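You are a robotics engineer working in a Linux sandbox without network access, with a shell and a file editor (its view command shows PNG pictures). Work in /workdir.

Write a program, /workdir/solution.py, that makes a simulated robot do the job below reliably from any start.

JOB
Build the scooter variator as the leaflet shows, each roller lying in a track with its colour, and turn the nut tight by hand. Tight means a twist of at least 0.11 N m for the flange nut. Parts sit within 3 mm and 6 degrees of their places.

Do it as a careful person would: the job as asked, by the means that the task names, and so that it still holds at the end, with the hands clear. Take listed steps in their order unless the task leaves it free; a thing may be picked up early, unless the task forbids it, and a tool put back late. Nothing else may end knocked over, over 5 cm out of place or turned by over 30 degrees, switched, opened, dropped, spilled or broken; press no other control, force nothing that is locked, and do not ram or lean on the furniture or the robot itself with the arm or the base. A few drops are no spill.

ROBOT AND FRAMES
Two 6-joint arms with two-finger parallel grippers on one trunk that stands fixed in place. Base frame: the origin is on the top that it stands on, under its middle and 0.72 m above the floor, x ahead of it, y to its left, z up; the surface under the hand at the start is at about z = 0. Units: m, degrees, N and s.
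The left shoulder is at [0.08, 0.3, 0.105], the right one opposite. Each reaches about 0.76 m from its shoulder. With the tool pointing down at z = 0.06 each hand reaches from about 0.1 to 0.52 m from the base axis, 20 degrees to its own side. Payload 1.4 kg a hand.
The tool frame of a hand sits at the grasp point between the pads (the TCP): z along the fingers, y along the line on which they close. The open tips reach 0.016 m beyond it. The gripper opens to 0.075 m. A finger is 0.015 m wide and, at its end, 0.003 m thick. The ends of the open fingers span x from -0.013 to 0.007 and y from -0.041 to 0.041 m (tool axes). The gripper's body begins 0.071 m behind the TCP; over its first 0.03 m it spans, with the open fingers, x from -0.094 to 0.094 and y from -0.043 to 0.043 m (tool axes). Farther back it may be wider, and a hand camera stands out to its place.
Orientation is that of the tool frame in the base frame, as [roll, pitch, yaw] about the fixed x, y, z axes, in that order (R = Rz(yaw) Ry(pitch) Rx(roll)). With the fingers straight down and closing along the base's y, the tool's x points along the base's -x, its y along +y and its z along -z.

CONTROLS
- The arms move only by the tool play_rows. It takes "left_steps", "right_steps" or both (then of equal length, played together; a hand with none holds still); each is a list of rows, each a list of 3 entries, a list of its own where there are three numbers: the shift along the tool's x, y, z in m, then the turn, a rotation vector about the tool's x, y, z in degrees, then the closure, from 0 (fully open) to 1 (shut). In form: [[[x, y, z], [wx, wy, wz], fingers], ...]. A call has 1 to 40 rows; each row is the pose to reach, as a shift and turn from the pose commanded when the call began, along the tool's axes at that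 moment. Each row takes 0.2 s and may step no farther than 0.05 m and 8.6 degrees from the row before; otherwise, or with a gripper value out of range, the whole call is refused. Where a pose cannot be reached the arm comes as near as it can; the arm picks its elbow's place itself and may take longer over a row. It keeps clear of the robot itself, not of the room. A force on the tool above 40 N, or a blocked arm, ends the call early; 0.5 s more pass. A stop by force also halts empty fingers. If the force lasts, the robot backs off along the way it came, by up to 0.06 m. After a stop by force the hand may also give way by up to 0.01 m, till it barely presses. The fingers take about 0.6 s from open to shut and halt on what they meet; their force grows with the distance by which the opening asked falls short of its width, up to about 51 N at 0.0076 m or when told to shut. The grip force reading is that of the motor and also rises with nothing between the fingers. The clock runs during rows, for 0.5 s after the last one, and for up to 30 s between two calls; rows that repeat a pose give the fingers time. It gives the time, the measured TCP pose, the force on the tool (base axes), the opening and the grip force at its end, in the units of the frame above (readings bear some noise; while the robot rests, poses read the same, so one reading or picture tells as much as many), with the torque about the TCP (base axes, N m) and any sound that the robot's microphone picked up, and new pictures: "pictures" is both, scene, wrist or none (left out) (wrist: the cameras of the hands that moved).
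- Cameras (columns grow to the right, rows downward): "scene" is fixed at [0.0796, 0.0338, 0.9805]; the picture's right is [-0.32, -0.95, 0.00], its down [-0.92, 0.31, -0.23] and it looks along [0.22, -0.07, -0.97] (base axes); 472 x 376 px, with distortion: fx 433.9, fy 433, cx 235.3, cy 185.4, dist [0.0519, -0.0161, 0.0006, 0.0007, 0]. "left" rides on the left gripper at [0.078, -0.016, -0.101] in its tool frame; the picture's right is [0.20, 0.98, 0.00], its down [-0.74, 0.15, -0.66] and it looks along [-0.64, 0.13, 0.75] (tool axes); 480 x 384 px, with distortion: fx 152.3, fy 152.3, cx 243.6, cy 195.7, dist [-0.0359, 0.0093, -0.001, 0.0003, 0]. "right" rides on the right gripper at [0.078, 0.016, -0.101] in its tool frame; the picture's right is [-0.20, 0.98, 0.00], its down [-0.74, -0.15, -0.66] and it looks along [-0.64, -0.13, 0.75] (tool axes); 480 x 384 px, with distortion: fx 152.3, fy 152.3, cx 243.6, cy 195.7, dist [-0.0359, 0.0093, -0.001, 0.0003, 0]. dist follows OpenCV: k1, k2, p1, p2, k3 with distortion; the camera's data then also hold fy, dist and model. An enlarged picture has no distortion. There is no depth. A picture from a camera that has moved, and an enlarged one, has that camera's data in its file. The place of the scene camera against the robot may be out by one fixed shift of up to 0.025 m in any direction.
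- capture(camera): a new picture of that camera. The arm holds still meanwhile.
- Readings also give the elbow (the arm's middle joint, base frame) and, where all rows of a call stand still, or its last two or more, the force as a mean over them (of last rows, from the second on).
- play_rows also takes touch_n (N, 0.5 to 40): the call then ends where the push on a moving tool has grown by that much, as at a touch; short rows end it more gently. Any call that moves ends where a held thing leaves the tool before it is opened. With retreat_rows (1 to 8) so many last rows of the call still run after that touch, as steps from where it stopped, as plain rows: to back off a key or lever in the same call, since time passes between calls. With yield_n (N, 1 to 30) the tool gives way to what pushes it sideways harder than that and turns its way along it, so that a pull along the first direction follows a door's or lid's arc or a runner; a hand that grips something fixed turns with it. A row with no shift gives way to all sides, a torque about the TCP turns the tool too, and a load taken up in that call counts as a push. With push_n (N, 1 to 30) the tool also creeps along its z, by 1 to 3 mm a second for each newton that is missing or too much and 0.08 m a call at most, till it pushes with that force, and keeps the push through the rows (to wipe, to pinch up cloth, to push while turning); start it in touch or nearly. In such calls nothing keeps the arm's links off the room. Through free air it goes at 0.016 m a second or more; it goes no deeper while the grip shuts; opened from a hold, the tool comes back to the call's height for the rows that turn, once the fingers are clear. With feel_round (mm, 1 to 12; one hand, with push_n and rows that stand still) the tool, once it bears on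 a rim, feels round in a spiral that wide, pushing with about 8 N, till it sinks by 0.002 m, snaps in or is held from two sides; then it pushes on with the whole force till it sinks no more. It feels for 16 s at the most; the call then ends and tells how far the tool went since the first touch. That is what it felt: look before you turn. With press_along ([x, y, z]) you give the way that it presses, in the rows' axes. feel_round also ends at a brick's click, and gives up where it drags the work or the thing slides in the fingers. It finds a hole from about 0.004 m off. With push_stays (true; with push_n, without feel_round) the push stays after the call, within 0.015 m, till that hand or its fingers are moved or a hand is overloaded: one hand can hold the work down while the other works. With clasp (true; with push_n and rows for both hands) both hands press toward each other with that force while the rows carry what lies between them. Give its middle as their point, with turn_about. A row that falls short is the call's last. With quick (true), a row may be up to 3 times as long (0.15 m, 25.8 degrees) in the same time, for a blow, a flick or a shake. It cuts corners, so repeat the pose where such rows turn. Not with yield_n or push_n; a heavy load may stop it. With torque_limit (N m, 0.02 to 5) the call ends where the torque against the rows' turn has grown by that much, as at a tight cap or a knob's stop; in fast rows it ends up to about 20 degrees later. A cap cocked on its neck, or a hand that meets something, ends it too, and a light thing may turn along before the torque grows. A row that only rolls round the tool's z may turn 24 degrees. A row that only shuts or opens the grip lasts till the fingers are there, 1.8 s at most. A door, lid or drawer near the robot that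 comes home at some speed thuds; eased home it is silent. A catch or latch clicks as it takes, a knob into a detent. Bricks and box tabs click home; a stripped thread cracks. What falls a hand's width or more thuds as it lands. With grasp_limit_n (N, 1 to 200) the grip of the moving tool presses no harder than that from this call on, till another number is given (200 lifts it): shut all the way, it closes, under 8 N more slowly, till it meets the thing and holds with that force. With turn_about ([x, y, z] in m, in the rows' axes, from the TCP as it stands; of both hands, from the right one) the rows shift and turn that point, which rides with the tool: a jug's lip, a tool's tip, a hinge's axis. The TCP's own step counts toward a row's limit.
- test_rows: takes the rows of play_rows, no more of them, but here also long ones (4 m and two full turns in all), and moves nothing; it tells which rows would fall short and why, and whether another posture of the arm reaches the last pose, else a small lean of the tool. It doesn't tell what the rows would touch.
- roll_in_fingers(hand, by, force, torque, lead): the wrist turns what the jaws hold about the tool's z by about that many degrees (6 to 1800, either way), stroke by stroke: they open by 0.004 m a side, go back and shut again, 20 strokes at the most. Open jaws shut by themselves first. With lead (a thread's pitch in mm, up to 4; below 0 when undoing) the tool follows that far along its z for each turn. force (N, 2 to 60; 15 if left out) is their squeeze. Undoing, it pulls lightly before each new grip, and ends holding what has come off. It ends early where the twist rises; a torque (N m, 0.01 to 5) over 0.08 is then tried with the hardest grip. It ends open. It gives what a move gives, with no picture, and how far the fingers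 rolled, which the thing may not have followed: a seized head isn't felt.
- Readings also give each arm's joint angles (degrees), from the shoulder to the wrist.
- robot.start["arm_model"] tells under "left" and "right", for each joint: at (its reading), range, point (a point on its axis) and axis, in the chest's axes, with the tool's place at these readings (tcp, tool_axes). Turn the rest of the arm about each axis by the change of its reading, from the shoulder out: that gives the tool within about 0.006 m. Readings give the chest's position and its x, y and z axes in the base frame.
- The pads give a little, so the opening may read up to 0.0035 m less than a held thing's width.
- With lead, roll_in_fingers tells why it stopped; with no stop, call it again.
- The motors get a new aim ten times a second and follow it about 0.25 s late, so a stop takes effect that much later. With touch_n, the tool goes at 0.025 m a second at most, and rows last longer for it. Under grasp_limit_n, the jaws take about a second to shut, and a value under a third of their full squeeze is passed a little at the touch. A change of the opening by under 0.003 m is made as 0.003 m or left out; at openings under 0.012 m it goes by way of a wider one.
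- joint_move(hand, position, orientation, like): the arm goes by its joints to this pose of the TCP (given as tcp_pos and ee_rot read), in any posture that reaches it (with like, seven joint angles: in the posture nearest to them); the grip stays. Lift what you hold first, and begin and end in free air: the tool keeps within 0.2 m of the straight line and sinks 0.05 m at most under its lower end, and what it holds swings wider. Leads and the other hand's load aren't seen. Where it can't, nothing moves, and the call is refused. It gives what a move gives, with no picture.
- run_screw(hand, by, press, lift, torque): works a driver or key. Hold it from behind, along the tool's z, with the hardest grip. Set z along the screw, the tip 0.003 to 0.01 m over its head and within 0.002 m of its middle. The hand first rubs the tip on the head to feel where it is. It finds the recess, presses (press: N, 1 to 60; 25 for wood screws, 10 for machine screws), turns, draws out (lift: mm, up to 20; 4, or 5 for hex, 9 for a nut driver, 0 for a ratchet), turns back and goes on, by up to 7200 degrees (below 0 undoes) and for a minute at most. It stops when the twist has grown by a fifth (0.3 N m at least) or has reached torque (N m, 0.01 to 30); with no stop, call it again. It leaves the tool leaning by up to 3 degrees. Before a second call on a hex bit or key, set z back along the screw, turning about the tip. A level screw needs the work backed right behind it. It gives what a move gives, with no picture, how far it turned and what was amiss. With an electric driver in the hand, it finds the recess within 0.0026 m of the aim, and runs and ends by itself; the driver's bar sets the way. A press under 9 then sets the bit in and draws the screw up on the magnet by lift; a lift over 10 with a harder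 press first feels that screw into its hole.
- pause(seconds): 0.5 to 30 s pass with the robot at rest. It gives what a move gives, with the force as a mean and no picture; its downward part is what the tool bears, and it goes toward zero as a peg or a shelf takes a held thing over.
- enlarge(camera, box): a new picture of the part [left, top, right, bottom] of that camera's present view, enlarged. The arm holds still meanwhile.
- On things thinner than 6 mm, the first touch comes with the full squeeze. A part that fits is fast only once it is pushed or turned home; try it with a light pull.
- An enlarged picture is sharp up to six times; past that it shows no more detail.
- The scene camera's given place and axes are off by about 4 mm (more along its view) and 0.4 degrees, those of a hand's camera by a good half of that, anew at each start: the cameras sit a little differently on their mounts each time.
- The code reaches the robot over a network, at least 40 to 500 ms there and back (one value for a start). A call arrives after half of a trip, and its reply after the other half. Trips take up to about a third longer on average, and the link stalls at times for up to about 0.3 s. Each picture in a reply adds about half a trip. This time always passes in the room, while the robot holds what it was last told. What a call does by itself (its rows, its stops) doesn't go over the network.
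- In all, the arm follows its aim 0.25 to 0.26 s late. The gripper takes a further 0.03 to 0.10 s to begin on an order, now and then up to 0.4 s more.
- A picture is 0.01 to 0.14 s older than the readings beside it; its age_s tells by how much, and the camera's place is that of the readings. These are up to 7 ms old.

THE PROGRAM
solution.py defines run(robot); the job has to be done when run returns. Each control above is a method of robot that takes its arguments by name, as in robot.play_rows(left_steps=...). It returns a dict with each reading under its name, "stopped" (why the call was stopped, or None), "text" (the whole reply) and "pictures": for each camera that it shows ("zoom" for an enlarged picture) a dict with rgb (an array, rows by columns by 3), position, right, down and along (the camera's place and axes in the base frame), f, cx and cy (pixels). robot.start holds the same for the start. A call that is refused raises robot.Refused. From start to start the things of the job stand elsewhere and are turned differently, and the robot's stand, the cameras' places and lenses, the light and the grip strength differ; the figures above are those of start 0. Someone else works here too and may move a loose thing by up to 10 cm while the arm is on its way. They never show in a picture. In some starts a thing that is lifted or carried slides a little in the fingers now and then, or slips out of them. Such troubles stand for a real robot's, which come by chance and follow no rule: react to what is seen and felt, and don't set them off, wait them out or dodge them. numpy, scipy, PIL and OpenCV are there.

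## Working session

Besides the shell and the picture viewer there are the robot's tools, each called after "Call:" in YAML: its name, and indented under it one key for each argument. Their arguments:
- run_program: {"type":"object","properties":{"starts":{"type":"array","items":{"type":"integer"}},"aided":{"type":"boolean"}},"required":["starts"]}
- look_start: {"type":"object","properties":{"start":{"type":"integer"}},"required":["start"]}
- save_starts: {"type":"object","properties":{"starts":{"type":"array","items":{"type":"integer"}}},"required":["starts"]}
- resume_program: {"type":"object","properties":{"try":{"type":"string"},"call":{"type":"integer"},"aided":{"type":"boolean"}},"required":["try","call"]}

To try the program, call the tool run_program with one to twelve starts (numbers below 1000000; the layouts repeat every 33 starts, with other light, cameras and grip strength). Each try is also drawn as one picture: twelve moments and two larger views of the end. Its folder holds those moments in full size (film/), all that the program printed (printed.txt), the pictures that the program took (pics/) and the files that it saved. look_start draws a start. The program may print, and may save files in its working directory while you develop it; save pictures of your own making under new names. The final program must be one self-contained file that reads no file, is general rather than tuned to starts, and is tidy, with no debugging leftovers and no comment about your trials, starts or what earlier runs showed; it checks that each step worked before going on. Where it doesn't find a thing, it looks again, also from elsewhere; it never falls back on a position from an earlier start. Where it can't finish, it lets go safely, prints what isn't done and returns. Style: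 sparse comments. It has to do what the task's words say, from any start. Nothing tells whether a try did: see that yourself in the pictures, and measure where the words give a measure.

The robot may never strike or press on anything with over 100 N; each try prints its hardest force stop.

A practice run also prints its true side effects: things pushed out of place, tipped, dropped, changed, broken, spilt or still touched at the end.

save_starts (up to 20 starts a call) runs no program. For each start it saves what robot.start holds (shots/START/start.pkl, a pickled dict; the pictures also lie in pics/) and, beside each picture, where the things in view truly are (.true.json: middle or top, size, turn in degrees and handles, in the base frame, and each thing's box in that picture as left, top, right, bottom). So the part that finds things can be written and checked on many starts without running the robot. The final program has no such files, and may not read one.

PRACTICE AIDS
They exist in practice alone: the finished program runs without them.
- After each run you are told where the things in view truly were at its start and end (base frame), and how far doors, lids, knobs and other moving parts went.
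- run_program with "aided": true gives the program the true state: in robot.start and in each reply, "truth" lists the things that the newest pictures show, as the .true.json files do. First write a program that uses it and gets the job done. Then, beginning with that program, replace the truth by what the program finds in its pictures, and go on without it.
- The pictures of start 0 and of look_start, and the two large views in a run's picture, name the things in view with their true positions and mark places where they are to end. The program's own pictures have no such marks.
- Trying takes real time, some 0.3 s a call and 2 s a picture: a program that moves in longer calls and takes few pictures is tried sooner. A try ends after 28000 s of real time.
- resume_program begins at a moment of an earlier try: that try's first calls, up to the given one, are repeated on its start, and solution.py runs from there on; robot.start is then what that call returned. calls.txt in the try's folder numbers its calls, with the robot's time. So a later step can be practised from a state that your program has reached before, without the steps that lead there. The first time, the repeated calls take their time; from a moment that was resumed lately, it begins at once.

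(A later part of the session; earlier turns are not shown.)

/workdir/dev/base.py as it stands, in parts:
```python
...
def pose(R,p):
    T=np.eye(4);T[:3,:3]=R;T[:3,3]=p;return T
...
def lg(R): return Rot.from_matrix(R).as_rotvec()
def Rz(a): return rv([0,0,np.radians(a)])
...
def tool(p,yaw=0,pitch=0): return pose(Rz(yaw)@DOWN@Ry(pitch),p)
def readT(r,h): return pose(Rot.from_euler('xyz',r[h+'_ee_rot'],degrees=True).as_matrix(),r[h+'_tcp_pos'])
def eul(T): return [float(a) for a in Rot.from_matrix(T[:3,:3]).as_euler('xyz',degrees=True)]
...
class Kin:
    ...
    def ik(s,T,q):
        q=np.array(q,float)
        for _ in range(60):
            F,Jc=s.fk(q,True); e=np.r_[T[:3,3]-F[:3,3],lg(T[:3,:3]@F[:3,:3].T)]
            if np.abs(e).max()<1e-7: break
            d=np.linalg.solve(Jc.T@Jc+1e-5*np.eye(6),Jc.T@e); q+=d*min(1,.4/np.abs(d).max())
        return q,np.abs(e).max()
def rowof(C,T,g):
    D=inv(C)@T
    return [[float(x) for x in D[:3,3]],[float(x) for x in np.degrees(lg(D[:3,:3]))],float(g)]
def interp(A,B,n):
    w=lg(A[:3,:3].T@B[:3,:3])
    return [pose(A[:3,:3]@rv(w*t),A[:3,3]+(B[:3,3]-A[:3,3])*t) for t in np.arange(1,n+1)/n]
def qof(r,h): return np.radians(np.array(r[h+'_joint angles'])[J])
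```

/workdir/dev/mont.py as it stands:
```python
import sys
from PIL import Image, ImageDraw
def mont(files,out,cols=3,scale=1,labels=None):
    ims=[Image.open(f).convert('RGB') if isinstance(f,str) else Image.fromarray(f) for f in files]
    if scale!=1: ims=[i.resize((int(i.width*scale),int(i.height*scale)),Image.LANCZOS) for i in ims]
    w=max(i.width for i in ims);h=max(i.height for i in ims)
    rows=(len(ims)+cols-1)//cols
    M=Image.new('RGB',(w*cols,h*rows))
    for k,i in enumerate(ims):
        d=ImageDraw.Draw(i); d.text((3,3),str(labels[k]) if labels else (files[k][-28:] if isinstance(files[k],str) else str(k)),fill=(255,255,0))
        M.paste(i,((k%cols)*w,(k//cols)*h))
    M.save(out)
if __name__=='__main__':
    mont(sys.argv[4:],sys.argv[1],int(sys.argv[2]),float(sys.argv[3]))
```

```bash
cd /workdir; cut -c1-150 runs/005_start0/printed.txt | head -105
```

```text
clock: 1.0
left_tcp_pos: [0.3962, 0.297, 0.1217]
left_ee_rot: [-179.8, -1.6, -179.9]
left_wrist_force: [1.8, -0.3, 0.3]
left_torque: [0.01, 0.03, 0.0]
left_gripper_width: 0.075
left_finger_force: 0.1
left_joint angles: [0.3, 25.9, 0.0, 73.7, 81.9, 89.8, 0.4]
left_elbow: [0.195, 0.2989, 0.3429]
right_tcp_pos: [0.3318, -0.1994, 0.0993]
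right_ee_rot: [179.8, 0.1, -160.1]
right_wrist_force: [5.9, 1.6, 0.9]
right_torque: [0.02, 0.05, -0.04]
right_gripper_width: 0.075
right_finger_force: 0.1
right_joint angles: [20.2, 13.6, 0.0, 95.2, 71.1, 89.8, 0.2]
right_elbow: [0.1373, -0.272, 0.3622]
chest position: [0.0001, -0.0002, 0.1049]
chest axes: [[1.0, 0.0, 0.0], [0.0, 1.0, 0.0], [0.0, 0.0, 1.0]]
jm t 1.0 dpos [ 1.8  0.6 -0.7] dq [-0.12  0.33 -0.27 -0.16 -0.2  -0.02] q [20.2 13.6 95.2 71.1 89.8  0.2] fkerr [-0.01 -0.   -0.07  0.07 -0.    0.08] 
pause t 2.6 dpos [ 1.   1.3 -1.2] dq [ 0.06  0.33 -0.13 -0.2  -0.2  -0.04] q [20.3 13.6 95.3 71.1 89.8  0.3] fkerr [ 0.07 -0.01 -0.03  0.04 -0.   -0.0
same t 3.4 dpos [ 1.   1.3 -1.2] dq [ 0.06  0.33 -0.13 -0.2  -0.2  -0.04] q [20.3 13.6 95.3 71.1 89.8  0.3] fkerr [ 0.07 -0.01 -0.03  0.04 -0.   -0.03
clock: 3.4
left_tcp_pos: [0.3962, 0.297, 0.1216]
left_ee_rot: [-179.8, -1.6, -179.9]
left_wrist_force: [0.0, -0.1, 0.4]
left_mean force: [-0.02, -0.2, 0.05]
left_torque: [-0.01, 0.01, -0.01]
left_gripper_width: 0.075
left_finger_force: 0.0
left_joint angles: [0.4, 25.9, 0.0, 73.7, 82.0, 89.8, 0.4]
left_elbow: [0.195, 0.2989, 0.3429]
right_tcp_pos: [0.331, -0.1987, 0.0988]
right_ee_rot: [179.8, 0.0, -159.9]
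right_wrist_force: [1.4, 0.5, 0.3]
right_mean force: [1.49, 0.66, 0.09]
right_torque: [0.04, -0.04, 0.04]
right_gripper_width: 0.075
right_finger_force: 0.1
right_joint angles: [20.3, 13.6, 0.0, 95.3, 71.1, 89.8, 0.3]
right_elbow: [0.137, -0.2708, 0.3621]
right joints allow a turn about the tool's z of: [120.0, -120.0]
chest position: [0.0001, -0.0002, 0.1049]
chest axes: [[1.0, 0.0, 0.0], [0.0, 1.0, 0.0], [0.0, 0.0, 1.0]]
ax0 +1 t 4.1 dpos [-0.5  1.  -1. ] dq [ 0.09  0.08  0.14 -0.13 -0.2   0.09] q [20.3 13.6 95.2 71.2 89.8  0.2] fkerr [ 0.01  0.05 -0.04  0.08 -0.    0.
ax0 +1 t 4.9 dpos [-0.9  0.8 -0.1] dq [ 0.07 -0.22  0.28 -0.16 -0.2   0.17] q [20.2 13.7 95.  71.3 89.8  0.2] fkerr [ 0.   -0.04 -0.08  0.02 -0.    0.
ax0 +1 t 5.6 dpos [-0.6  1.3  0.1] dq [ 0.13 -0.21  0.21 -0.2  -0.2   0.23] q [20.1 14.  94.4 71.4 89.8  0.2] fkerr [ 0.08 -0.03  0.06 -0.04  0.    0.
ax0 +1 t 6.4 dpos [-0.7  1.8  0.3] dq [ 0.22 -0.11  0.05 -0.04 -0.2   0.32] q [20.1 14.4 93.9 71.6 89.8  0.2] fkerr [ 0.07 -0.01  0.01 -0.   -0.    0.
ax0 +1 t 7.2 dpos [-1.5  1.5  0.5] dq [ 0.21 -0.3   0.25 -0.05 -0.2   0.31] q [20.  14.5 93.7 71.6 89.8  0.2] fkerr [ 0.08  0.01  0.02  0.07 -0.   -0.
ax0 +1 t 7.9 dpos [-1.6  1.1 -0.5] dq [ 0.16 -0.24  0.42 -0.18 -0.2   0.26] q [19.9 14.9 93.5 71.6 89.8  0. ] fkerr [ 0.04 -0.02 -0.01  0.03 -0.    0.
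ax0 +1 t 8.7 dpos [-1.5  1.8 -0.2] dq [ 0.26 -0.27  0.37 -0.2  -0.2   0.36] q [19.9 15.2 93.  71.7 89.8  0. ] fkerr [ 0.06 -0.04  0.05 -0.01 -0.    0.
ax0 +1 t 9.4 dpos [-1.   1.1  0.2] dq [ 0.11 -0.32  0.33 -0.21 -0.2   0.31] q [19.7 15.5 92.6 71.8 89.8 -0.1] fkerr [ 0.02 -0.08  0.   -0.03 -0.    0.
ax0 -1 t 10.2 dpos [0.5 1.1 0.2] dq [ 0.02 -0.   -0.07 -0.12 -0.2   0.22] q [19.7 15.5 92.6 71.8 89.8 -0.1] fkerr [ 0.02 -0.08  0.   -0.03 -0.    0.02
ax0 -1 t 11.0 dpos [ 0.2  1.2 -1.1] dq [ 0.07  0.24 -0.04 -0.1  -0.2   0.17] q [19.8 15.4 93.  71.7 89.8 -0.1] fkerr [ 0.05 -0.04  0.03  0.01 -0.    0
ax0 -1 t 11.7 dpos [ 0.6  1.  -0.9] dq [ 0.01  0.31 -0.17 -0.04 -0.2   0.11] q [19.8 15.1 93.3 71.7 89.8 -0.1] fkerr [ 0.08  0.01  0.   -0.02 -0.    0
ax0 -1 t 12.5 dpos [ 0.2  0.9 -1.4] dq [ 0.03  0.32 -0.05 -0.07 -0.2   0.03] q [19.9 14.8 93.9 71.5 89.8  0. ] fkerr [ 0.09  0.02 -0.09  0.07 -0.   -0
ax0 -1 t 13.2 dpos [-0.1  0.  -1.5] dq [-0.11  0.29  0.03 -0.02 -0.2  -0.01] q [19.9 14.4 94.3 71.5 89.8  0. ] fkerr [ 0.04  0.07 -0.01  0.04 -0.    0
ax0 -1 t 14.0 dpos [-0.1  0.  -1.2] dq [-0.11  0.28 -0.03  0.04 -0.2  -0.01] q [20.  14.1 94.7 71.5 89.8  0. ] fkerr [ 0.02  0.06 -0.09  0.03 -0.    0
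ax0 -1 t 14.8 dpos [ 0.3 -0.5 -1. ] dq [-0.2   0.23 -0.02 -0.01 -0.2  -0.2 ] q [20.  13.8 95.  71.4 89.8  0. ] fkerr [ 0.02 -0.    0.   -0.   -0.    0
ax0 -1 t 15.5 dpos [ 1.1  0.3 -0.7] dq [-0.12  0.45 -0.36  0.11 -0.2  -0.12] q [20.2 13.7 95.1 71.4 89.8  0.2] fkerr [-0.01  0.01 -0.06  0.04 -0.   -0
ax0 -1 t 16.3 dpos [ 0.9  0.4 -0.2] dq [-0.09  0.4  -0.42  0.21 -0.2  -0.09] q [20.3 13.3 95.5 71.4 89.8  0.3] fkerr [ 0.01  0.06 -0.13  0.07 -0.    0
ax0 -1 t 17.0 dpos [-0.1  0.3 -0.7] dq [-0.05  0.29 -0.15  0.15 -0.2  -0.05] q [20.4 13.  96.1 71.2 89.8  0.4] fkerr [ 0.04 -0.06 -0.08  0.14 -0.    0
ax0 -1 t 17.9 dpos [ 0.2  0.  -0.7] dq [-0.11  0.33 -0.19  0.16 -0.2  -0.11] q [20.4 12.7 96.4 71.2 89.8  0.4] fkerr [ 0.07 -0.03 -0.05  0.08 -0.    0
ax0 -1 t 18.7 dpos [ 0.1  0.1 -0.4] dq [-0.09  0.22 -0.14  0.12 -0.2  -0.09] q [20.5 12.3 96.7 71.2 89.8  0.6] fkerr [ 0.08 -0.04  0.07 -0.03 -0.   -0
ax0 +1 t 19.4 dpos [-1.   0.5 -0.1] dq [ 0.04  0.02  0.03  0.14 -0.2   0.04] q [20.6 12.4 96.6 71.2 89.8  0.6] fkerr [ 0.02 -0.04 -0.03  0.06 -0.    0
ax0 +1 t 20.2 dpos [-0.5  0.9  0.4] dq [ 0.06 -0.04 -0.04  0.08 -0.2   0.16] q [20.5 12.6 96.2 71.3 89.8  0.6] fkerr [ 0.05  0.   -0.07 -0.04 -0.    0
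ax0 +1 t 20.9 dpos [-1.2  0.6  0.5] dq [ 0.04 -0.21  0.15  0.06 -0.2   0.24] q [20.4 12.7 96.  71.3 89.8  0.6] fkerr [ 0.04  0.04 -0.07  0.02 -0.    0
ax0 +1 t 21.7 dpos [-0.9  1.4  0.7] dq [ 0.15 -0.19  0.05  0.03 -0.2   0.35] q [20.4 13.1 95.5 71.3 89.8  0.6] fkerr [ 0.06 -0.02 -0.04  0.06  0.    0
ax1 +1 t 22.5 dpos [-0.6  0.4  0.9] dq [-0.01 -0.2   0.03  0.07 -0.2   0.09] q [20.5 13.2 95.3 71.3 89.8  0.6] fkerr [ 0.04 -0.03 -0.    0.13  0.    0
ax1 +1 t 23.2 dpos [-0.9  0.   0.6] dq [-0.06 -0.29  0.21 -0.02 -0.2   0.04] q [20.7 13.2 95.3 71.4 89.8  0.8] fkerr [ 0.04  0.    0.03 -0.03  0.    0
ax1 +1 t 24.0 dpos [-0.8  0.2  0.4] dq [-0.02 -0.34  0.3  -0.16 -0.2  -0.02] q [21.  13.3 95.3 71.3 89.8  1. ] fkerr [ 0.02 -0.04 -0.02 -0.05  0.    0
ax1 +1 t 24.8 dpos [-1.3 -0.2  0.1] dq [-0.05 -0.38  0.43 -0.16 -0.2  -0.05] q [21.2 13.4 95.2 71.3 89.8  1.2] fkerr [ 0.03 -0.05  0.06 -0.01  0.    0
ax1 +1 t 25.5 dpos [-1.8 -0.9  0.3] dq [-0.13 -0.54  0.59 -0.15 -0.2  -0.13] q [21.4 13.4 95.2 71.3 89.8  1.4] fkerr [-0.01 -0.09  0.07  0.02  0.   -0
ax1 +1 t 26.3 dpos [-2.  -0.1 -0.2] dq [ 0.01 -0.42  0.57 -0.16 -0.2   0.01] q [21.7 13.5 95.1 71.3 89.8  1.8] fkerr [ 0.06  0.05 -0.01  0.05 -0.   -0
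ax1 +1 t 27.0 dpos [-1.5 -0.9  0.3] dq [-0.14 -0.48  0.52 -0.14 -0.2  -0.14] q [21.8 13.6 94.9 71.4 89.8  1.8] fkerr [ 0.05  0.01 -0.01 -0.01  0.    0
ax1 +1 t 27.8 dpos [-1.3 -0.3  0.5] dq [-0.06 -0.4   0.37 -0.08 -0.2  -0.06] q [22.1 13.8 94.6 71.4 89.8  2.1] fkerr [ 0.07  0.02 -0.02  0.09  0.    0
ax1 -1 t 28.5 dpos [-1.1  0.7  0.5] dq [ 0.07 -0.37  0.31 -0.15 -0.19  0.17] q [22.  13.8 94.6 71.4 89.8  2.1] fkerr [ 0.06 -0.08  0.08 -0.02  0.01  0
ax1 -1 t 29.3 dpos [-1.   1.3  0.5] dq [ 0.16 -0.21  0.13 -0.03 -0.2   0.26] q [21.9 13.8 94.7 71.4 89.8  2. ] fkerr [ 0.01 -0.04 -0.05  0.08  0.    0
ax1 -1 t 30.1 dpos [-0.1  1.2  0.5] dq [ 0.09 -0.03 -0.09  0.02 -0.2   0.19] q [21.6 13.8 94.6 71.4 89.8  1.7] fkerr [ 0.    0.02 -0.01  0.09  0.   -0
ax1 -1 t 30.8 dpos [-0.7  1.3 -0.2] dq [ 0.13 -0.04  0.1  -0.06 -0.2   0.33] q [21.4 13.8 94.8 71.4 89.8  1.5] fkerr [ 0.   -0.11  0.12 -0.02 -0.    0
ax1 -1 t 31.6 dpos [0.1 2.1 0. ] dq [ 0.2   0.18 -0.23  0.04 -0.2   0.4 ] q [21.3 13.8 94.8 71.4 89.8  1.4] fkerr [-0.06 -0.01 -0.05  0.05 -0.    0.04
ax1 -1 t 32.4 dpos [-0.3  2.5 -0.4] dq [ 0.29  0.23 -0.18  0.04 -0.2   0.49] q [21.1 13.8 95.  71.4 89.8  1.2] fkerr [-0.01 -0.08 -0.06  0.03 -0.    0
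ax1 -1 t 33.1 dpos [0.5 2.3 0. ] dq [ 0.21  0.28 -0.34  0.06 -0.2   0.41] q [20.7 13.7 95.  71.4 89.8  0.9] fkerr [ 0.07 -0.05 -0.08  0.02 -0.    0.06
ax1 -1 t 33.9 dpos [ 0.2  2.1 -0.5] dq [ 0.2   0.39 -0.34  0.14 -0.2   0.4 ] q [20.5 13.6 95.1 71.4 89.8  0.7] fkerr [ 0.01  0.06 -0.03  0.07 -0.    0
ax1 -1 t 34.6 dpos [-0.7  2.5 -0.1] dq [ 0.32  0.14 -0.13  0.09 -0.2   0.52] q [20.4 13.3 95.4 71.4 89.8  0.5] fkerr [-0.01 -0.01  0.02 -0.01 -0.    0
ax1 -1 t 35.4 dpos [-0.1  2.  -0.6] dq [ 0.2   0.33 -0.23  0.1  -0.2   0.4 ] q [20.  13.3 95.5 71.3 89.8  0.2] fkerr [ 0.03  0.06 -0.05  0.08 -0.    0
ax1 -1 t 36.2 dpos [-0.6  1.8 -1.3] dq [ 0.2   0.22  0.06 -0.08 -0.2   0.4 ] q [19.8 13.2 95.8 71.2 89.8 -0.1] fkerr [-0.02 -0.05  0.08 -0.03 -0.    0
ax1 -1 t 36.9 dpos [-0.5  1.7 -0.9] dq [ 0.18  0.23 -0.04  0.01 -0.2   0.38] q [19.5 13.1 95.9 71.2 89.8 -0.4] fkerr [ 0.01 -0.06  0.02  0.04  0.    0
ax1 +1 t 37.7 dpos [-0.6  0.9 -0.8] dq [ 0.07  0.15  0.04  0.02 -0.2   0.17] q [19.6 13.1 95.9 71.2 89.8 -0.3] fkerr [ 0.05 -0.03 -0.04  0.07  0.    0
ax1 +1 t 38.5 dpos [-0.7  0.3 -0.3] dq [-0.01 -0.02  0.11  0.01 -0.2  -0.01] q [19.8 13.  95.8 71.3 89.8 -0.2] fkerr [ 0.01  0.01 -0.   -0.01 -0.    0
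ax1 +1 t 39.2 dpos [-0.8  0.5 -0.5] dq [ 0.03 -0.02  0.16 -0.04 -0.2   0.03] q [20.1 13.1 95.8 71.2 89.8  0.1] fkerr [-0.01  0.02 -0.09  0.07 -0.   -0
ax1 +1 t 40.0 dpos [-0.3 -0.7 -0.3] dq [-0.2  -0.11  0.2  -0.1  -0.2  -0.2 ] q [20.1 13.2 95.6 71.2 89.8  0.1] fkerr [ 0.01 -0.05  0.01  0.04 -0.    0
ax2 +1 t 40.7 dpos [-0.5 -0.2 -0.5] dq [-0.1  -0.02  0.15 -0.04 -0.2  -0.1 ] q [20.2 13.2 95.3 71.6 89.8  0.2] fkerr [ 0.01  0.02 -0.05  0.03 -0.    0
ax2 +1 t 41.5 dpos [-0.8 -0.4 -1.7] dq [-0.12 -0.07  0.5  -0.32 -0.2  -0.12] q [20.2 13.1 95.3 71.7 89.8  0.2] fkerr [-0.01  0.04 -0.02 -0.02 -0.   -0
ax2 +1 t 42.2 dpos [-1.  -0.7 -1.3] dq [-0.15 -0.05  0.4  -0.14 -0.2  -0.15] q [20.2 13.1 94.9 72.1 89.8  0.2] fkerr [-0.04  0.03 -0.03  0.09 -0.   -0
ax2 +1 t 43.0 dpos [-0.7 -0.4 -1.2] dq [-0.12 -0.06  0.37 -0.21 -0.2  -0.12] q [20.2 13.1 94.5 72.5 89.8  0.2] fkerr [-0.01 -0.    0.03 -0.03 -0.   -0
ax2 +1 t 43.8 dpos [-1.  -0.6 -1.3] dq [-0.14 -0.05  0.39 -0.14 -0.2  -0.14] q [20.2 13.1 94.2 72.9 89.8  0.2] fkerr [-0.03 -0.    0.04 -0.03 -0.   -0
ax2 +1 t 44.5 dpos [-0.6  0.1 -0.8] dq [-0.05 -0.01  0.22 -0.1  -0.2  -0.05] q [20.2 13.1 93.7 73.3 89.8  0.2] fkerr [ 0.06  0.01  0.04 -0.06 -0.    0
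ax2 +1 t 45.3 dpos [-0.8 -0.1 -1.8] dq [-0.07  0.03  0.41 -0.24 -0.2  -0.07] q [20.2 13.1 93.6 73.4 89.8  0.2] fkerr [ 0.04  0.04  0.01  0.05 -0.    0
ax2 +1 t 46.1 dpos [-1.3 -0.2 -2.2] dq [-0.06  0.02  0.53 -0.25 -0.2  -0.06] q [20.2 13.1 93.4 73.8 89.8  0.2] fkerr [ 0.05  0.01  0.01 -0.03 -0.    0
ax2 -1 t 46.9 dpos [-0.3  0.1  0.1] dq [-0.07  0.04 -0.05  0.11 -0.2  -0.07] q [20.2 13.1 93.3 73.7 89.8  0.3] fkerr [ 0.04  0.05 -0.15  0.1  -0.   -0
ax2 -1 t 47.7 dpos [-0.3  0.   0.9] dq [-0.08  0.02 -0.21  0.29 -0.2  -0.08] q [20.2 13.1 93.4 73.6 89.8  0.2] fkerr [ 0.03  0.05 -0.09  0.04 -0.    0
ax2 -1 t 48.5 dpos [-0.3  0.2  0.8] dq [-0.05 -0.06 -0.11  0.17 -0.2  -0.05] q [20.2 13.1 93.7 73.2 89.8  0.3] fkerr [ 0.06 -0.01  0.03 -0.02 -0.   -0
ax2 -1 t 49.2 dpos [0.1 1.4 1.8] dq [ 0.12  0.01 -0.44  0.33 -0.2   0.12] q [20.4 13.1 93.8 72.9 89.8  0.4] fkerr [ 0.03  0.07 -0.08  0.1  -0.    0.03
ax2 -1 t 50.0 dpos [-0.4  0.7  1.1] dq [ 0.02 -0.05 -0.19  0.24 -0.2   0.12] q [20.3 13.1 94.3 72.5 89.8  0.4] fkerr [ 0.03  0.04 -0.02  0.07 -0.    0
```

```bash
cd /workdir; cat >> dev/base.py <<'E'
class Cam:
    def __init__(s,p):
        s.img=p.get('rgb'); U,_,V=np.linalg.svd(np.array([p['right'],p['down'],p['along']]).T); s.T=pose(U@V,p['position'])
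        s.K=np.array([[p['f'],0,p['cx']],[0,p.get('fy',p['f']),p['cy']],[0,0,1.]]); s.d=np.array(p.get('dist',np.zeros(5)),float)
    def proj(s,P):
        X=(np.atleast_2d(P)-s.T[:3,3])@s.T[:3,:3]
        return cv2.projectPoints(X.astype(float),np.zeros(3),np.zeros(3),s.K,s.d)[0][:,0]
    def ray(s,uv):
        n=cv2.undistortPoints(np.array(uv,float).reshape(-1,1,2),s.K,s.d)[:,0]
        return np.c_[n,np.ones(len(n))]@s.T[:3,:3].T
    def onz(s,uv,z):
        d=s.ray(uv); return s.T[:3,3]+d*((z-s.T[2,3])/d[:,2])[:,None]
class Arm:
    def __init__(s,robot,h):
        s.robot=robot;s.h=h;s.K=Kin(robot.start,h);s.r=robot.start;s.C=readT(s.r,h);s.g=0
    def jm(s,T):
        s.r=s.robot.joint_move(hand=s.h,position=list(T[:3,3]),orientation=eul(T));s.C=T;return s.r
    def go(s,T,g=None,step=.03,**kw):
        if g is not None:s.g=g
        n=int(max(1,np.ceil(np.linalg.norm(T[:3,3]-s.C[:3,3])/step),np.ceil(np.degrees(np.linalg.norm(lg(T[:3,:3].T@s.C[:3,:3])))/8)))
        s.r=s.robot.play_rows(**{s.h+'_steps':[rowof(s.C,X,s.g) for X in interp(s.C,T,n)+[T]]},**kw);s.C=T;return s.r
def zoom(robot,name,cam,P,rad,minw=80):
    c=cam.proj(P)[0]; d=(np.array(P)-cam.T[:3,3])@cam.T[:3,2]; H,W=cam.img.shape[:2]
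    hh=min(H/2,max(minw*.4,rad*cam.K[0,0]/d)); hw=hh*W/H
    c=np.clip(c,[hw,hh],[W-hw,H-hh])
    return robot.enlarge(camera=name,box=[int(round(c[0]-hw)),int(round(c[1]-hh)),int(round(c[0]+hw)),int(round(c[1]+hh))])['pictures']['zoom']
E
python3 - <<'E'
exec(open('/workdir/dev/base.py').read())
d=pickle.load(open('/workdir/shots/0/start.pkl','rb'))
c=Cam(d['pictures']['scene'])
print(c.onz([[215,181]],.04))
import json
for t in json.load(open('/workdir/shots/0/pics/000_scene.true.json'))['things']:
    if 'box' in t: print(t['name'],c.proj(t['centre']),np.array(t['box']).reshape(2,2).mean(0))
K=Kin(d,'right')
for yaw in (-60,-30,0,30,60,90,120,150):
  for pitch in (0,-15,15):
    q,e=K.ik(tool([.29,0,.13],yaw,pitch),K.q0);print(yaw,pitch,np.degrees(q).round(0),e)
E
```

```text
[[0.3123 0.0034 0.04  ]]
long steel sleeve [[230.9809 109.7677]] [227.5 104. ]
red roller [[120.5379 236.3629]] [116. 231.]
red roller [[143.804  225.4231]] [139.5 219. ]
red roller [[166.1636 214.3724]] [162.5 209. ]
green roller [[ 89.0251 195.8607]] [ 84.5 189.5]
green roller [[109.6336 181.7771]] [105.5 176. ]
green roller [[129.7319 167.5414]] [125.5 161. ]
notched ramp plate [[295.0554 131.6349]] [291.5 127.5]
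white slide piece [[322.7477 224.4538]] [319.5 218.5]
white slide piece [[322.5486 162.691 ]] [319.5 157. ]
white slide piece [[342.8658 120.5091]] [341.  114.5]
short black spacer [[289.1574 254.6259]] [286. 249.]
flange nut [[301.6688 221.734 ]] [298.  216.5]
grooved roller strip [[111.2326 183.1078]] [107.  177.5]
grooved roller strip [[144.9898 226.2175]] [140.5 220.5]
-60 0 [ 46.  20.  79.  80.  90. 106.] 1.1970459401489109e-08
-60 -15 [ 53.  26.  70.  90. 104. 113.] 3.645977963984137e-10
-60 15 [ 40.  17.  87.  73.  75. 100.] 2.6232660488290094e-10
-30 0 [46. 26. 71. 83. 90. 76.] 1.4144565518847685e-08
-30 -15 [ 53.  23.  74.  81. 105.  82.] 1.9823614971770098e-10
-30 15 [40. 30. 69. 86. 76. 70.] 1.147930084322013e-10
0 0 [48. 31. 63. 85. 90. 48.] 2.0231283315297333e-10
0 -15 [ 53.  21.  77.  72. 102.  52.] 1.106728014788061e-09
0 15 [ 44.  44.  46. 100.  80.  43.] 2.1959382645597714e-09
30 0 [50. 35. 57. 88. 90. 20.] 1.7202930954751672e-09
30 -15 [53. 20. 80. 67. 96. 22.] 4.880155723974156e-10
30 15 [ 48.  56.  24. 113.  85.  18.] 0.001679025559958712
60 0 [53. 36. 56. 88. 90. -7.] 4.607169562520497e-09
60 -15 [53. 19. 80. 66. 88. -7.] 2.8992930278803897e-10
60 15 [ 54.  61.  16. 118.  92.  -6.] 0.011250395354852255
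90 0 [ 56.  34.  60.  87.  90. -34.] 3.4626944089843903e-09
90 -15 [ 52.  20.  79.  69.  81. -37.] 2.135866206121051e-10
90 15 [ 59.  52.  33. 108.  98. -30.] 4.5423001193700685e-08
120 0 [ 58.  29.  67.  84.  90. -62.] 2.5361774347310018e-09
120 -15 [ 52.  22.  76.  76.  76. -67.] 8.617221936013664e-10
120 15 [ 63.  37.  58.  93. 102. -56.] 1.775271485371377e-08
150 0 [ 59.  23.  75.  81.  90. -91.] 6.263931889849417e-08
150 -15 [ 52.  25.  72.  85.  75. -98.] 3.2372698965943414e-10
150 15 [ 66.  24.  78.  79. 105. -84.] 2.4149718058641412e-08
```

```bash
cd /workdir; cat > exp/e2.py <<'E'
def run(robot):
    V=np.array([0.302,0.0,0.04]); log=[]
    sc=Cam(robot.start['pictures']['scene'])
    for h,sg in (('right',1),('left',-1)):
        A=Arm(robot,h); home=A.C.copy()
        for k,(yaw,pitch,back,z) in enumerate([(45,0,0,.13),(0,0,0,.125),(-45,0,0,.13),(-60,0,0.0,.11),(0,0,0.03,.11),(45,-15,0.02,.16),(90,0,0,.13),(150,0,0,.13),(150,0,0.04,.10),(90,-30,0.06,.10),(45,-35,0.08,.08)]):
            T=tool([V[0],V[1],z],sg*yaw,pitch); T[:3,3]+=Rz(sg*yaw)@[-back,0,0]
            U=A.C.copy();U[2,3]=max(U[2,3],.125);A.go(U); U=T.copy();U[2,3]=max(U[2,3],.125);A.go(U)
            A.go(T); r=robot.pause(seconds=.5)
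            full=robot.capture(camera=h)['pictures'][h]; c=Cam(full)
            z1=zoom(robot,h,c,V,.075)
            log.append(dict(h=h,T=readT(r,h),q=qof(r,h),pics=[full,z1]))
            print(h,k,r[h+'_tcp_pos'],r[h+'_ee_rot'],r[h+'_joint angles'],r['stopped'])
            if k in (0,3,7,10): zoom(robot,'scene',sc,T[:3,3]+[0,0,.05],.12)
        U=A.C.copy();U[2,3]=.14;A.go(U);A.go(home)
    pickle.dump(log,open('log.pkl','wb'))
E
cat dev/base.py exp/e2.py > solution.py
```

```text
(no output)
```

Call:
run_program:
  starts: [0]

```text
start 0: the program ran to its end; ended at 122 s after 144 calls; force stops 0; side effects: none; picture: runs/006_start0/film.png
truly, at the start (base frame, m): long steel sleeve middle [0.471, -0.087, 0.019], turned -13.0 degrees; red roller middle [0.264, 0.239, 0.019], turned -172.0 degrees; red roller middle [0.271, 0.184, 0.019], turned -172.0 degrees; red roller middle [0.279, 0.13, 0.019], turned -172.0 degrees; green roller middle [0.375, 0.282, 0.019], turned -161.0 degrees; green roller middle [0.392, 0.23, 0.019], turned -161.0 degrees; green roller middle [0.41, 0.178, 0.019], turned -161.0 degrees; notched ramp plate middle [0.375, -0.215, 0.006], turned -62.0 degrees; white slide piece middle [0.147, -0.196, 0.009], turned 174.0 degrees; white slide piece middle [0.282, -0.248, 0.009], turned -9.0 degrees; white slide piece middle [0.364, -0.331, 0.009], turned 41.0 degrees; short black spacer middle [0.108, -0.102, 0.004], turned -96.0 degrees; flange nut middle [0.168, -0.154, 0.006], turned -143.0 degrees; grooved roller strip middle [0.392, 0.23, 0.006], turned -71.0 degrees; grooved roller strip middle [0.271, 0.184, 0.006], turned -82.0 degrees; belt spray can middle [0.675, 0.5, 0.095], turned -65.0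 degrees
truly, at the end (base frame, m): long steel sleeve middle [0.471, -0.087, 0.019], turned -13.0 degrees; red roller middle [0.264, 0.239, 0.019], turned -172.0 degrees; red roller middle [0.271, 0.184, 0.019], turned -172.0 degrees; red roller middle [0.279, 0.13, 0.019], turned -172.0 degrees; green roller middle [0.375, 0.282, 0.019], turned -161.0 degrees; green roller middle [0.392, 0.23, 0.019], turned -161.0 degrees; green roller middle [0.41, 0.178, 0.019], turned -161.0 degrees; notched ramp plate middle [0.375, -0.215, 0.006], turned -62.0 degrees; white slide piece middle [0.147, -0.196, 0.009], turned 174.0 degrees; white slide piece middle [0.282, -0.248, 0.009], turned -9.0 degrees; white slide piece middle [0.364, -0.331, 0.009], turned 41.0 degrees; short black spacer middle [0.108, -0.102, 0.004], turned -96.0 degrees; flange nut middle [0.168, -0.154, 0.006], turned -143.0 degrees; grooved roller strip middle [0.392, 0.23, 0.006], turned -71.0 degrees; grooved roller strip middle [0.271, 0.184, 0.006], turned -82.0 degrees; leaflet middle [0.624, 0.0, 0.133], turned -90.0 degrees
right 0 [0.3023, -0.008, 0.1299] [179.8, 0.4, -135.9] [49.6, 35.8, 0.0, 56.3, 87.5, 89.8, 5.5] None
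right 1 [0.3038, -0.0071, 0.1223] [-179.9, -0.2, 179.3] [45.4, 32.3, 0.0, 63.6, 84.3, 90.0, 46.1] None
right 2 [0.3037, -0.0066, 0.1265] [-179.8, -0.1, 134.2] [43.6, 24.4, 0.0, 74.5, 81.3, 89.9, 89.3] None
right 3 [0.3041, -0.0081, 0.1085] [-179.9, 0.0, 119.2] [43.6, 21.2, 0.0, 83.0, 75.9, 90.0, 104.4] None
right 4 [0.2741, -0.0069, 0.1087] [179.8, 0.0, 178.8] [48.5, 26.3, 0.0, 75.7, 77.8, 89.9, 49.7] None
right 5 [0.2899, -0.0215, 0.1591] [-179.9, 15.1, -136.0] [50.5, 16.0, 0.0, 77.8, 71.3, 91.8, 6.3] None
right 6 [0.3043, -0.0072, 0.1296] [-179.9, 0.4, -91.0] [53.9, 33.7, 0.0, 59.6, 86.2, 89.9, -35.1] None
right 7 [0.3049, -0.0082, 0.1267] [179.7, 0.0, -31.1] [56.6, 23.8, 0.0, 75.3, 81.2, 90.0, -92.2] None
right 8 [0.3373, -0.028, 0.0972] [-180.0, 0.0, -31.1] [50.9, 24.1, 0.0, 81.6, 74.3, 90.0, -98.0] None
right 9 [0.3014, -0.0675, 0.0984] [-179.9, 30.2, -91.0] [37.8, 2.0, 0.0, 109.8, 48.1, 66.9, -47.1] None
right 10 [0.2465, -0.0624, 0.0787] [179.6, 35.2, -136.1] [53.6, -14.1, 0.0, 131.7, 27.5, 95.2, 8.0] None
left 0 [0.3045, 0.0085, 0.1298] [-180.0, 0.5, 136.2] [49.4, 36.1, 0.0, 55.8, 87.6, 90.1, 5.6] None
left 1 [0.3037, 0.0087, 0.1215] [-180.0, 0.0, -178.7] [45.3, 31.7, 0.0, 64.7, 83.6, 90.0, 46.5] None
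left 2 [0.3034, 0.0096, 0.1266] [179.8, -0.1, -133.8] [43.3, 23.6, 0.0, 75.6, 81.0, 89.9, 89.6] None
left 3 [0.3041, 0.0103, 0.1079] [-179.9, 0.0, -118.7] [43.4, 20.5, 0.0, 84.2, 75.2, 90.0, 104.7] None
left 4 [0.2743, 0.0101, 0.1089] [180.0, 0.1, -178.6] [48.2, 25.9, 0.0, 76.4, 77.7, 90.0, 49.6] None
left 5 [0.2902, 0.0229, 0.1576] [179.8, 14.9, 136.8] [50.4, 15.9, 0.0, 78.2, 71.0, 92.0, 6.9] None
left 6 [0.3041, 0.0102, 0.1307] [179.9, 0.3, 91.8] [53.6, 33.4, 0.0, 59.9, 86.4, 89.9, -34.6] None
left 7 [0.3044, 0.0101, 0.1274] [-179.7, -0.1, 31.7] [56.5, 23.4, 0.0, 75.7, 81.1, 90.1, -91.8] None
left 8 [0.3375, 0.0309, 0.0977] [180.0, -0.1, 31.3] [50.6, 23.6, 0.0, 82.2, 74.2, 90.1, -98.1] None
left 9 [0.3029, 0.0707, 0.0997] [179.7, 30.0, 91.1] [37.3, 1.8, 0.0, 109.6, 48.6, 67.1, -47.4] None
left 10 [0.2452, 0.065, 0.0796] [-179.9, 35.4, 136.2] [53.7, -15.0, 0.0, 132.3, 27.7, 95.6, 8.0] None
```

```bash
cd /workdir; ls runs/006_start0 runs/006_start0/pics | grep -v json | tr '\n' ' '; python3 dev/mont.py view/z.png 4 1 $(ls runs/006_start0/pics/*.png | tail -n +4 | head -16)
```

```text
runs/006_start0: calls.txt film film.png log.pkl pics printed.txt solution.py  runs/006_start0/pics: 000_left.png 000_right.png 000_scene.png 006_right.png 007_zoom.png 008_zoom.png 014_right.png 015_zoom.png 021_right.png 022_zoom.png 027_right.png 028_zoom.png 029_zoom.png 035_right.png 036_zoom.png 042_right.png 043_zoom.png 049_right.png 050_zoom.png 056_right.png 057_zoom.png 058_zoom.png 064_right.png 065_zoom.png 071_right.png 072_zoom.png 078_right.png 079_zoom.png 080_zoom.png 089_left.png 090_zoom.png 091_zoom.png 097_left.png 098_zoom.png 104_left.png 105_zoom.png 110_left.png 111_zoom.png 112_zoom.png 118_left.png 119_zoom.png 125_left.png 126_zoom.png 132_left.png 133_zoom.png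 139_left.png 140_zoom.png 141_zoom.png 147_left.png 148_zoom.png 154_left.png 155_zoom.png 161_left.png 162_zoom.png 163_zoom.png 
```

View /workdir/view/z.png

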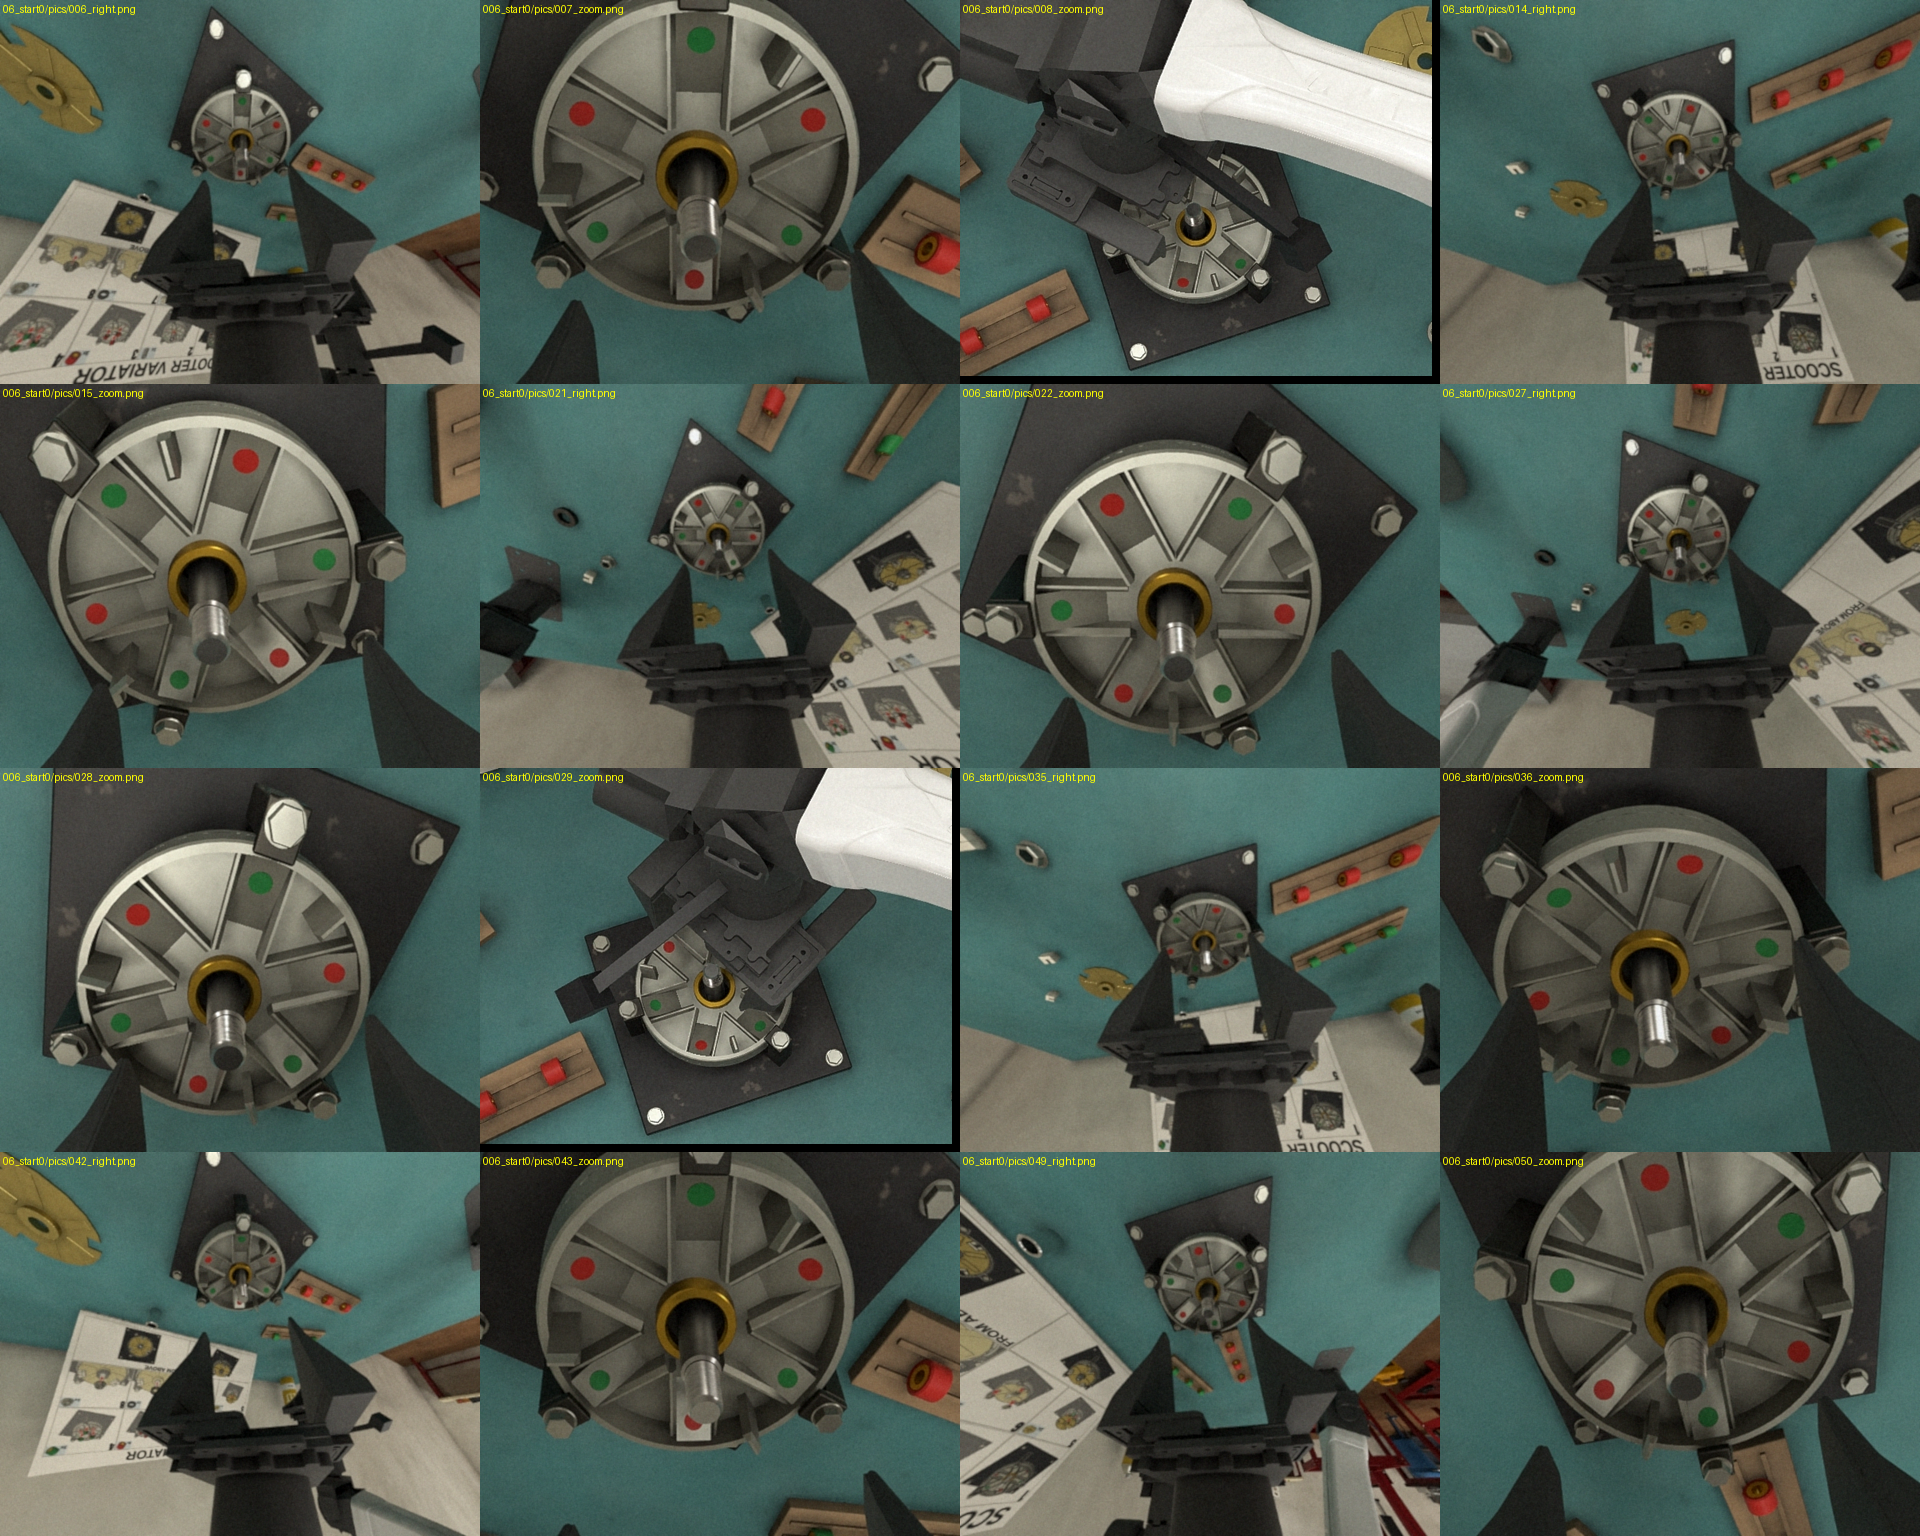

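```bash
cd /workdir/runs/006_start0/pics; python3 ../../../dev/mont.py /workdir/view/z.png 2 2 072_zoom.png 079_zoom.png 155_zoom.png 162_zoom.png
```

```text
(no output)
```

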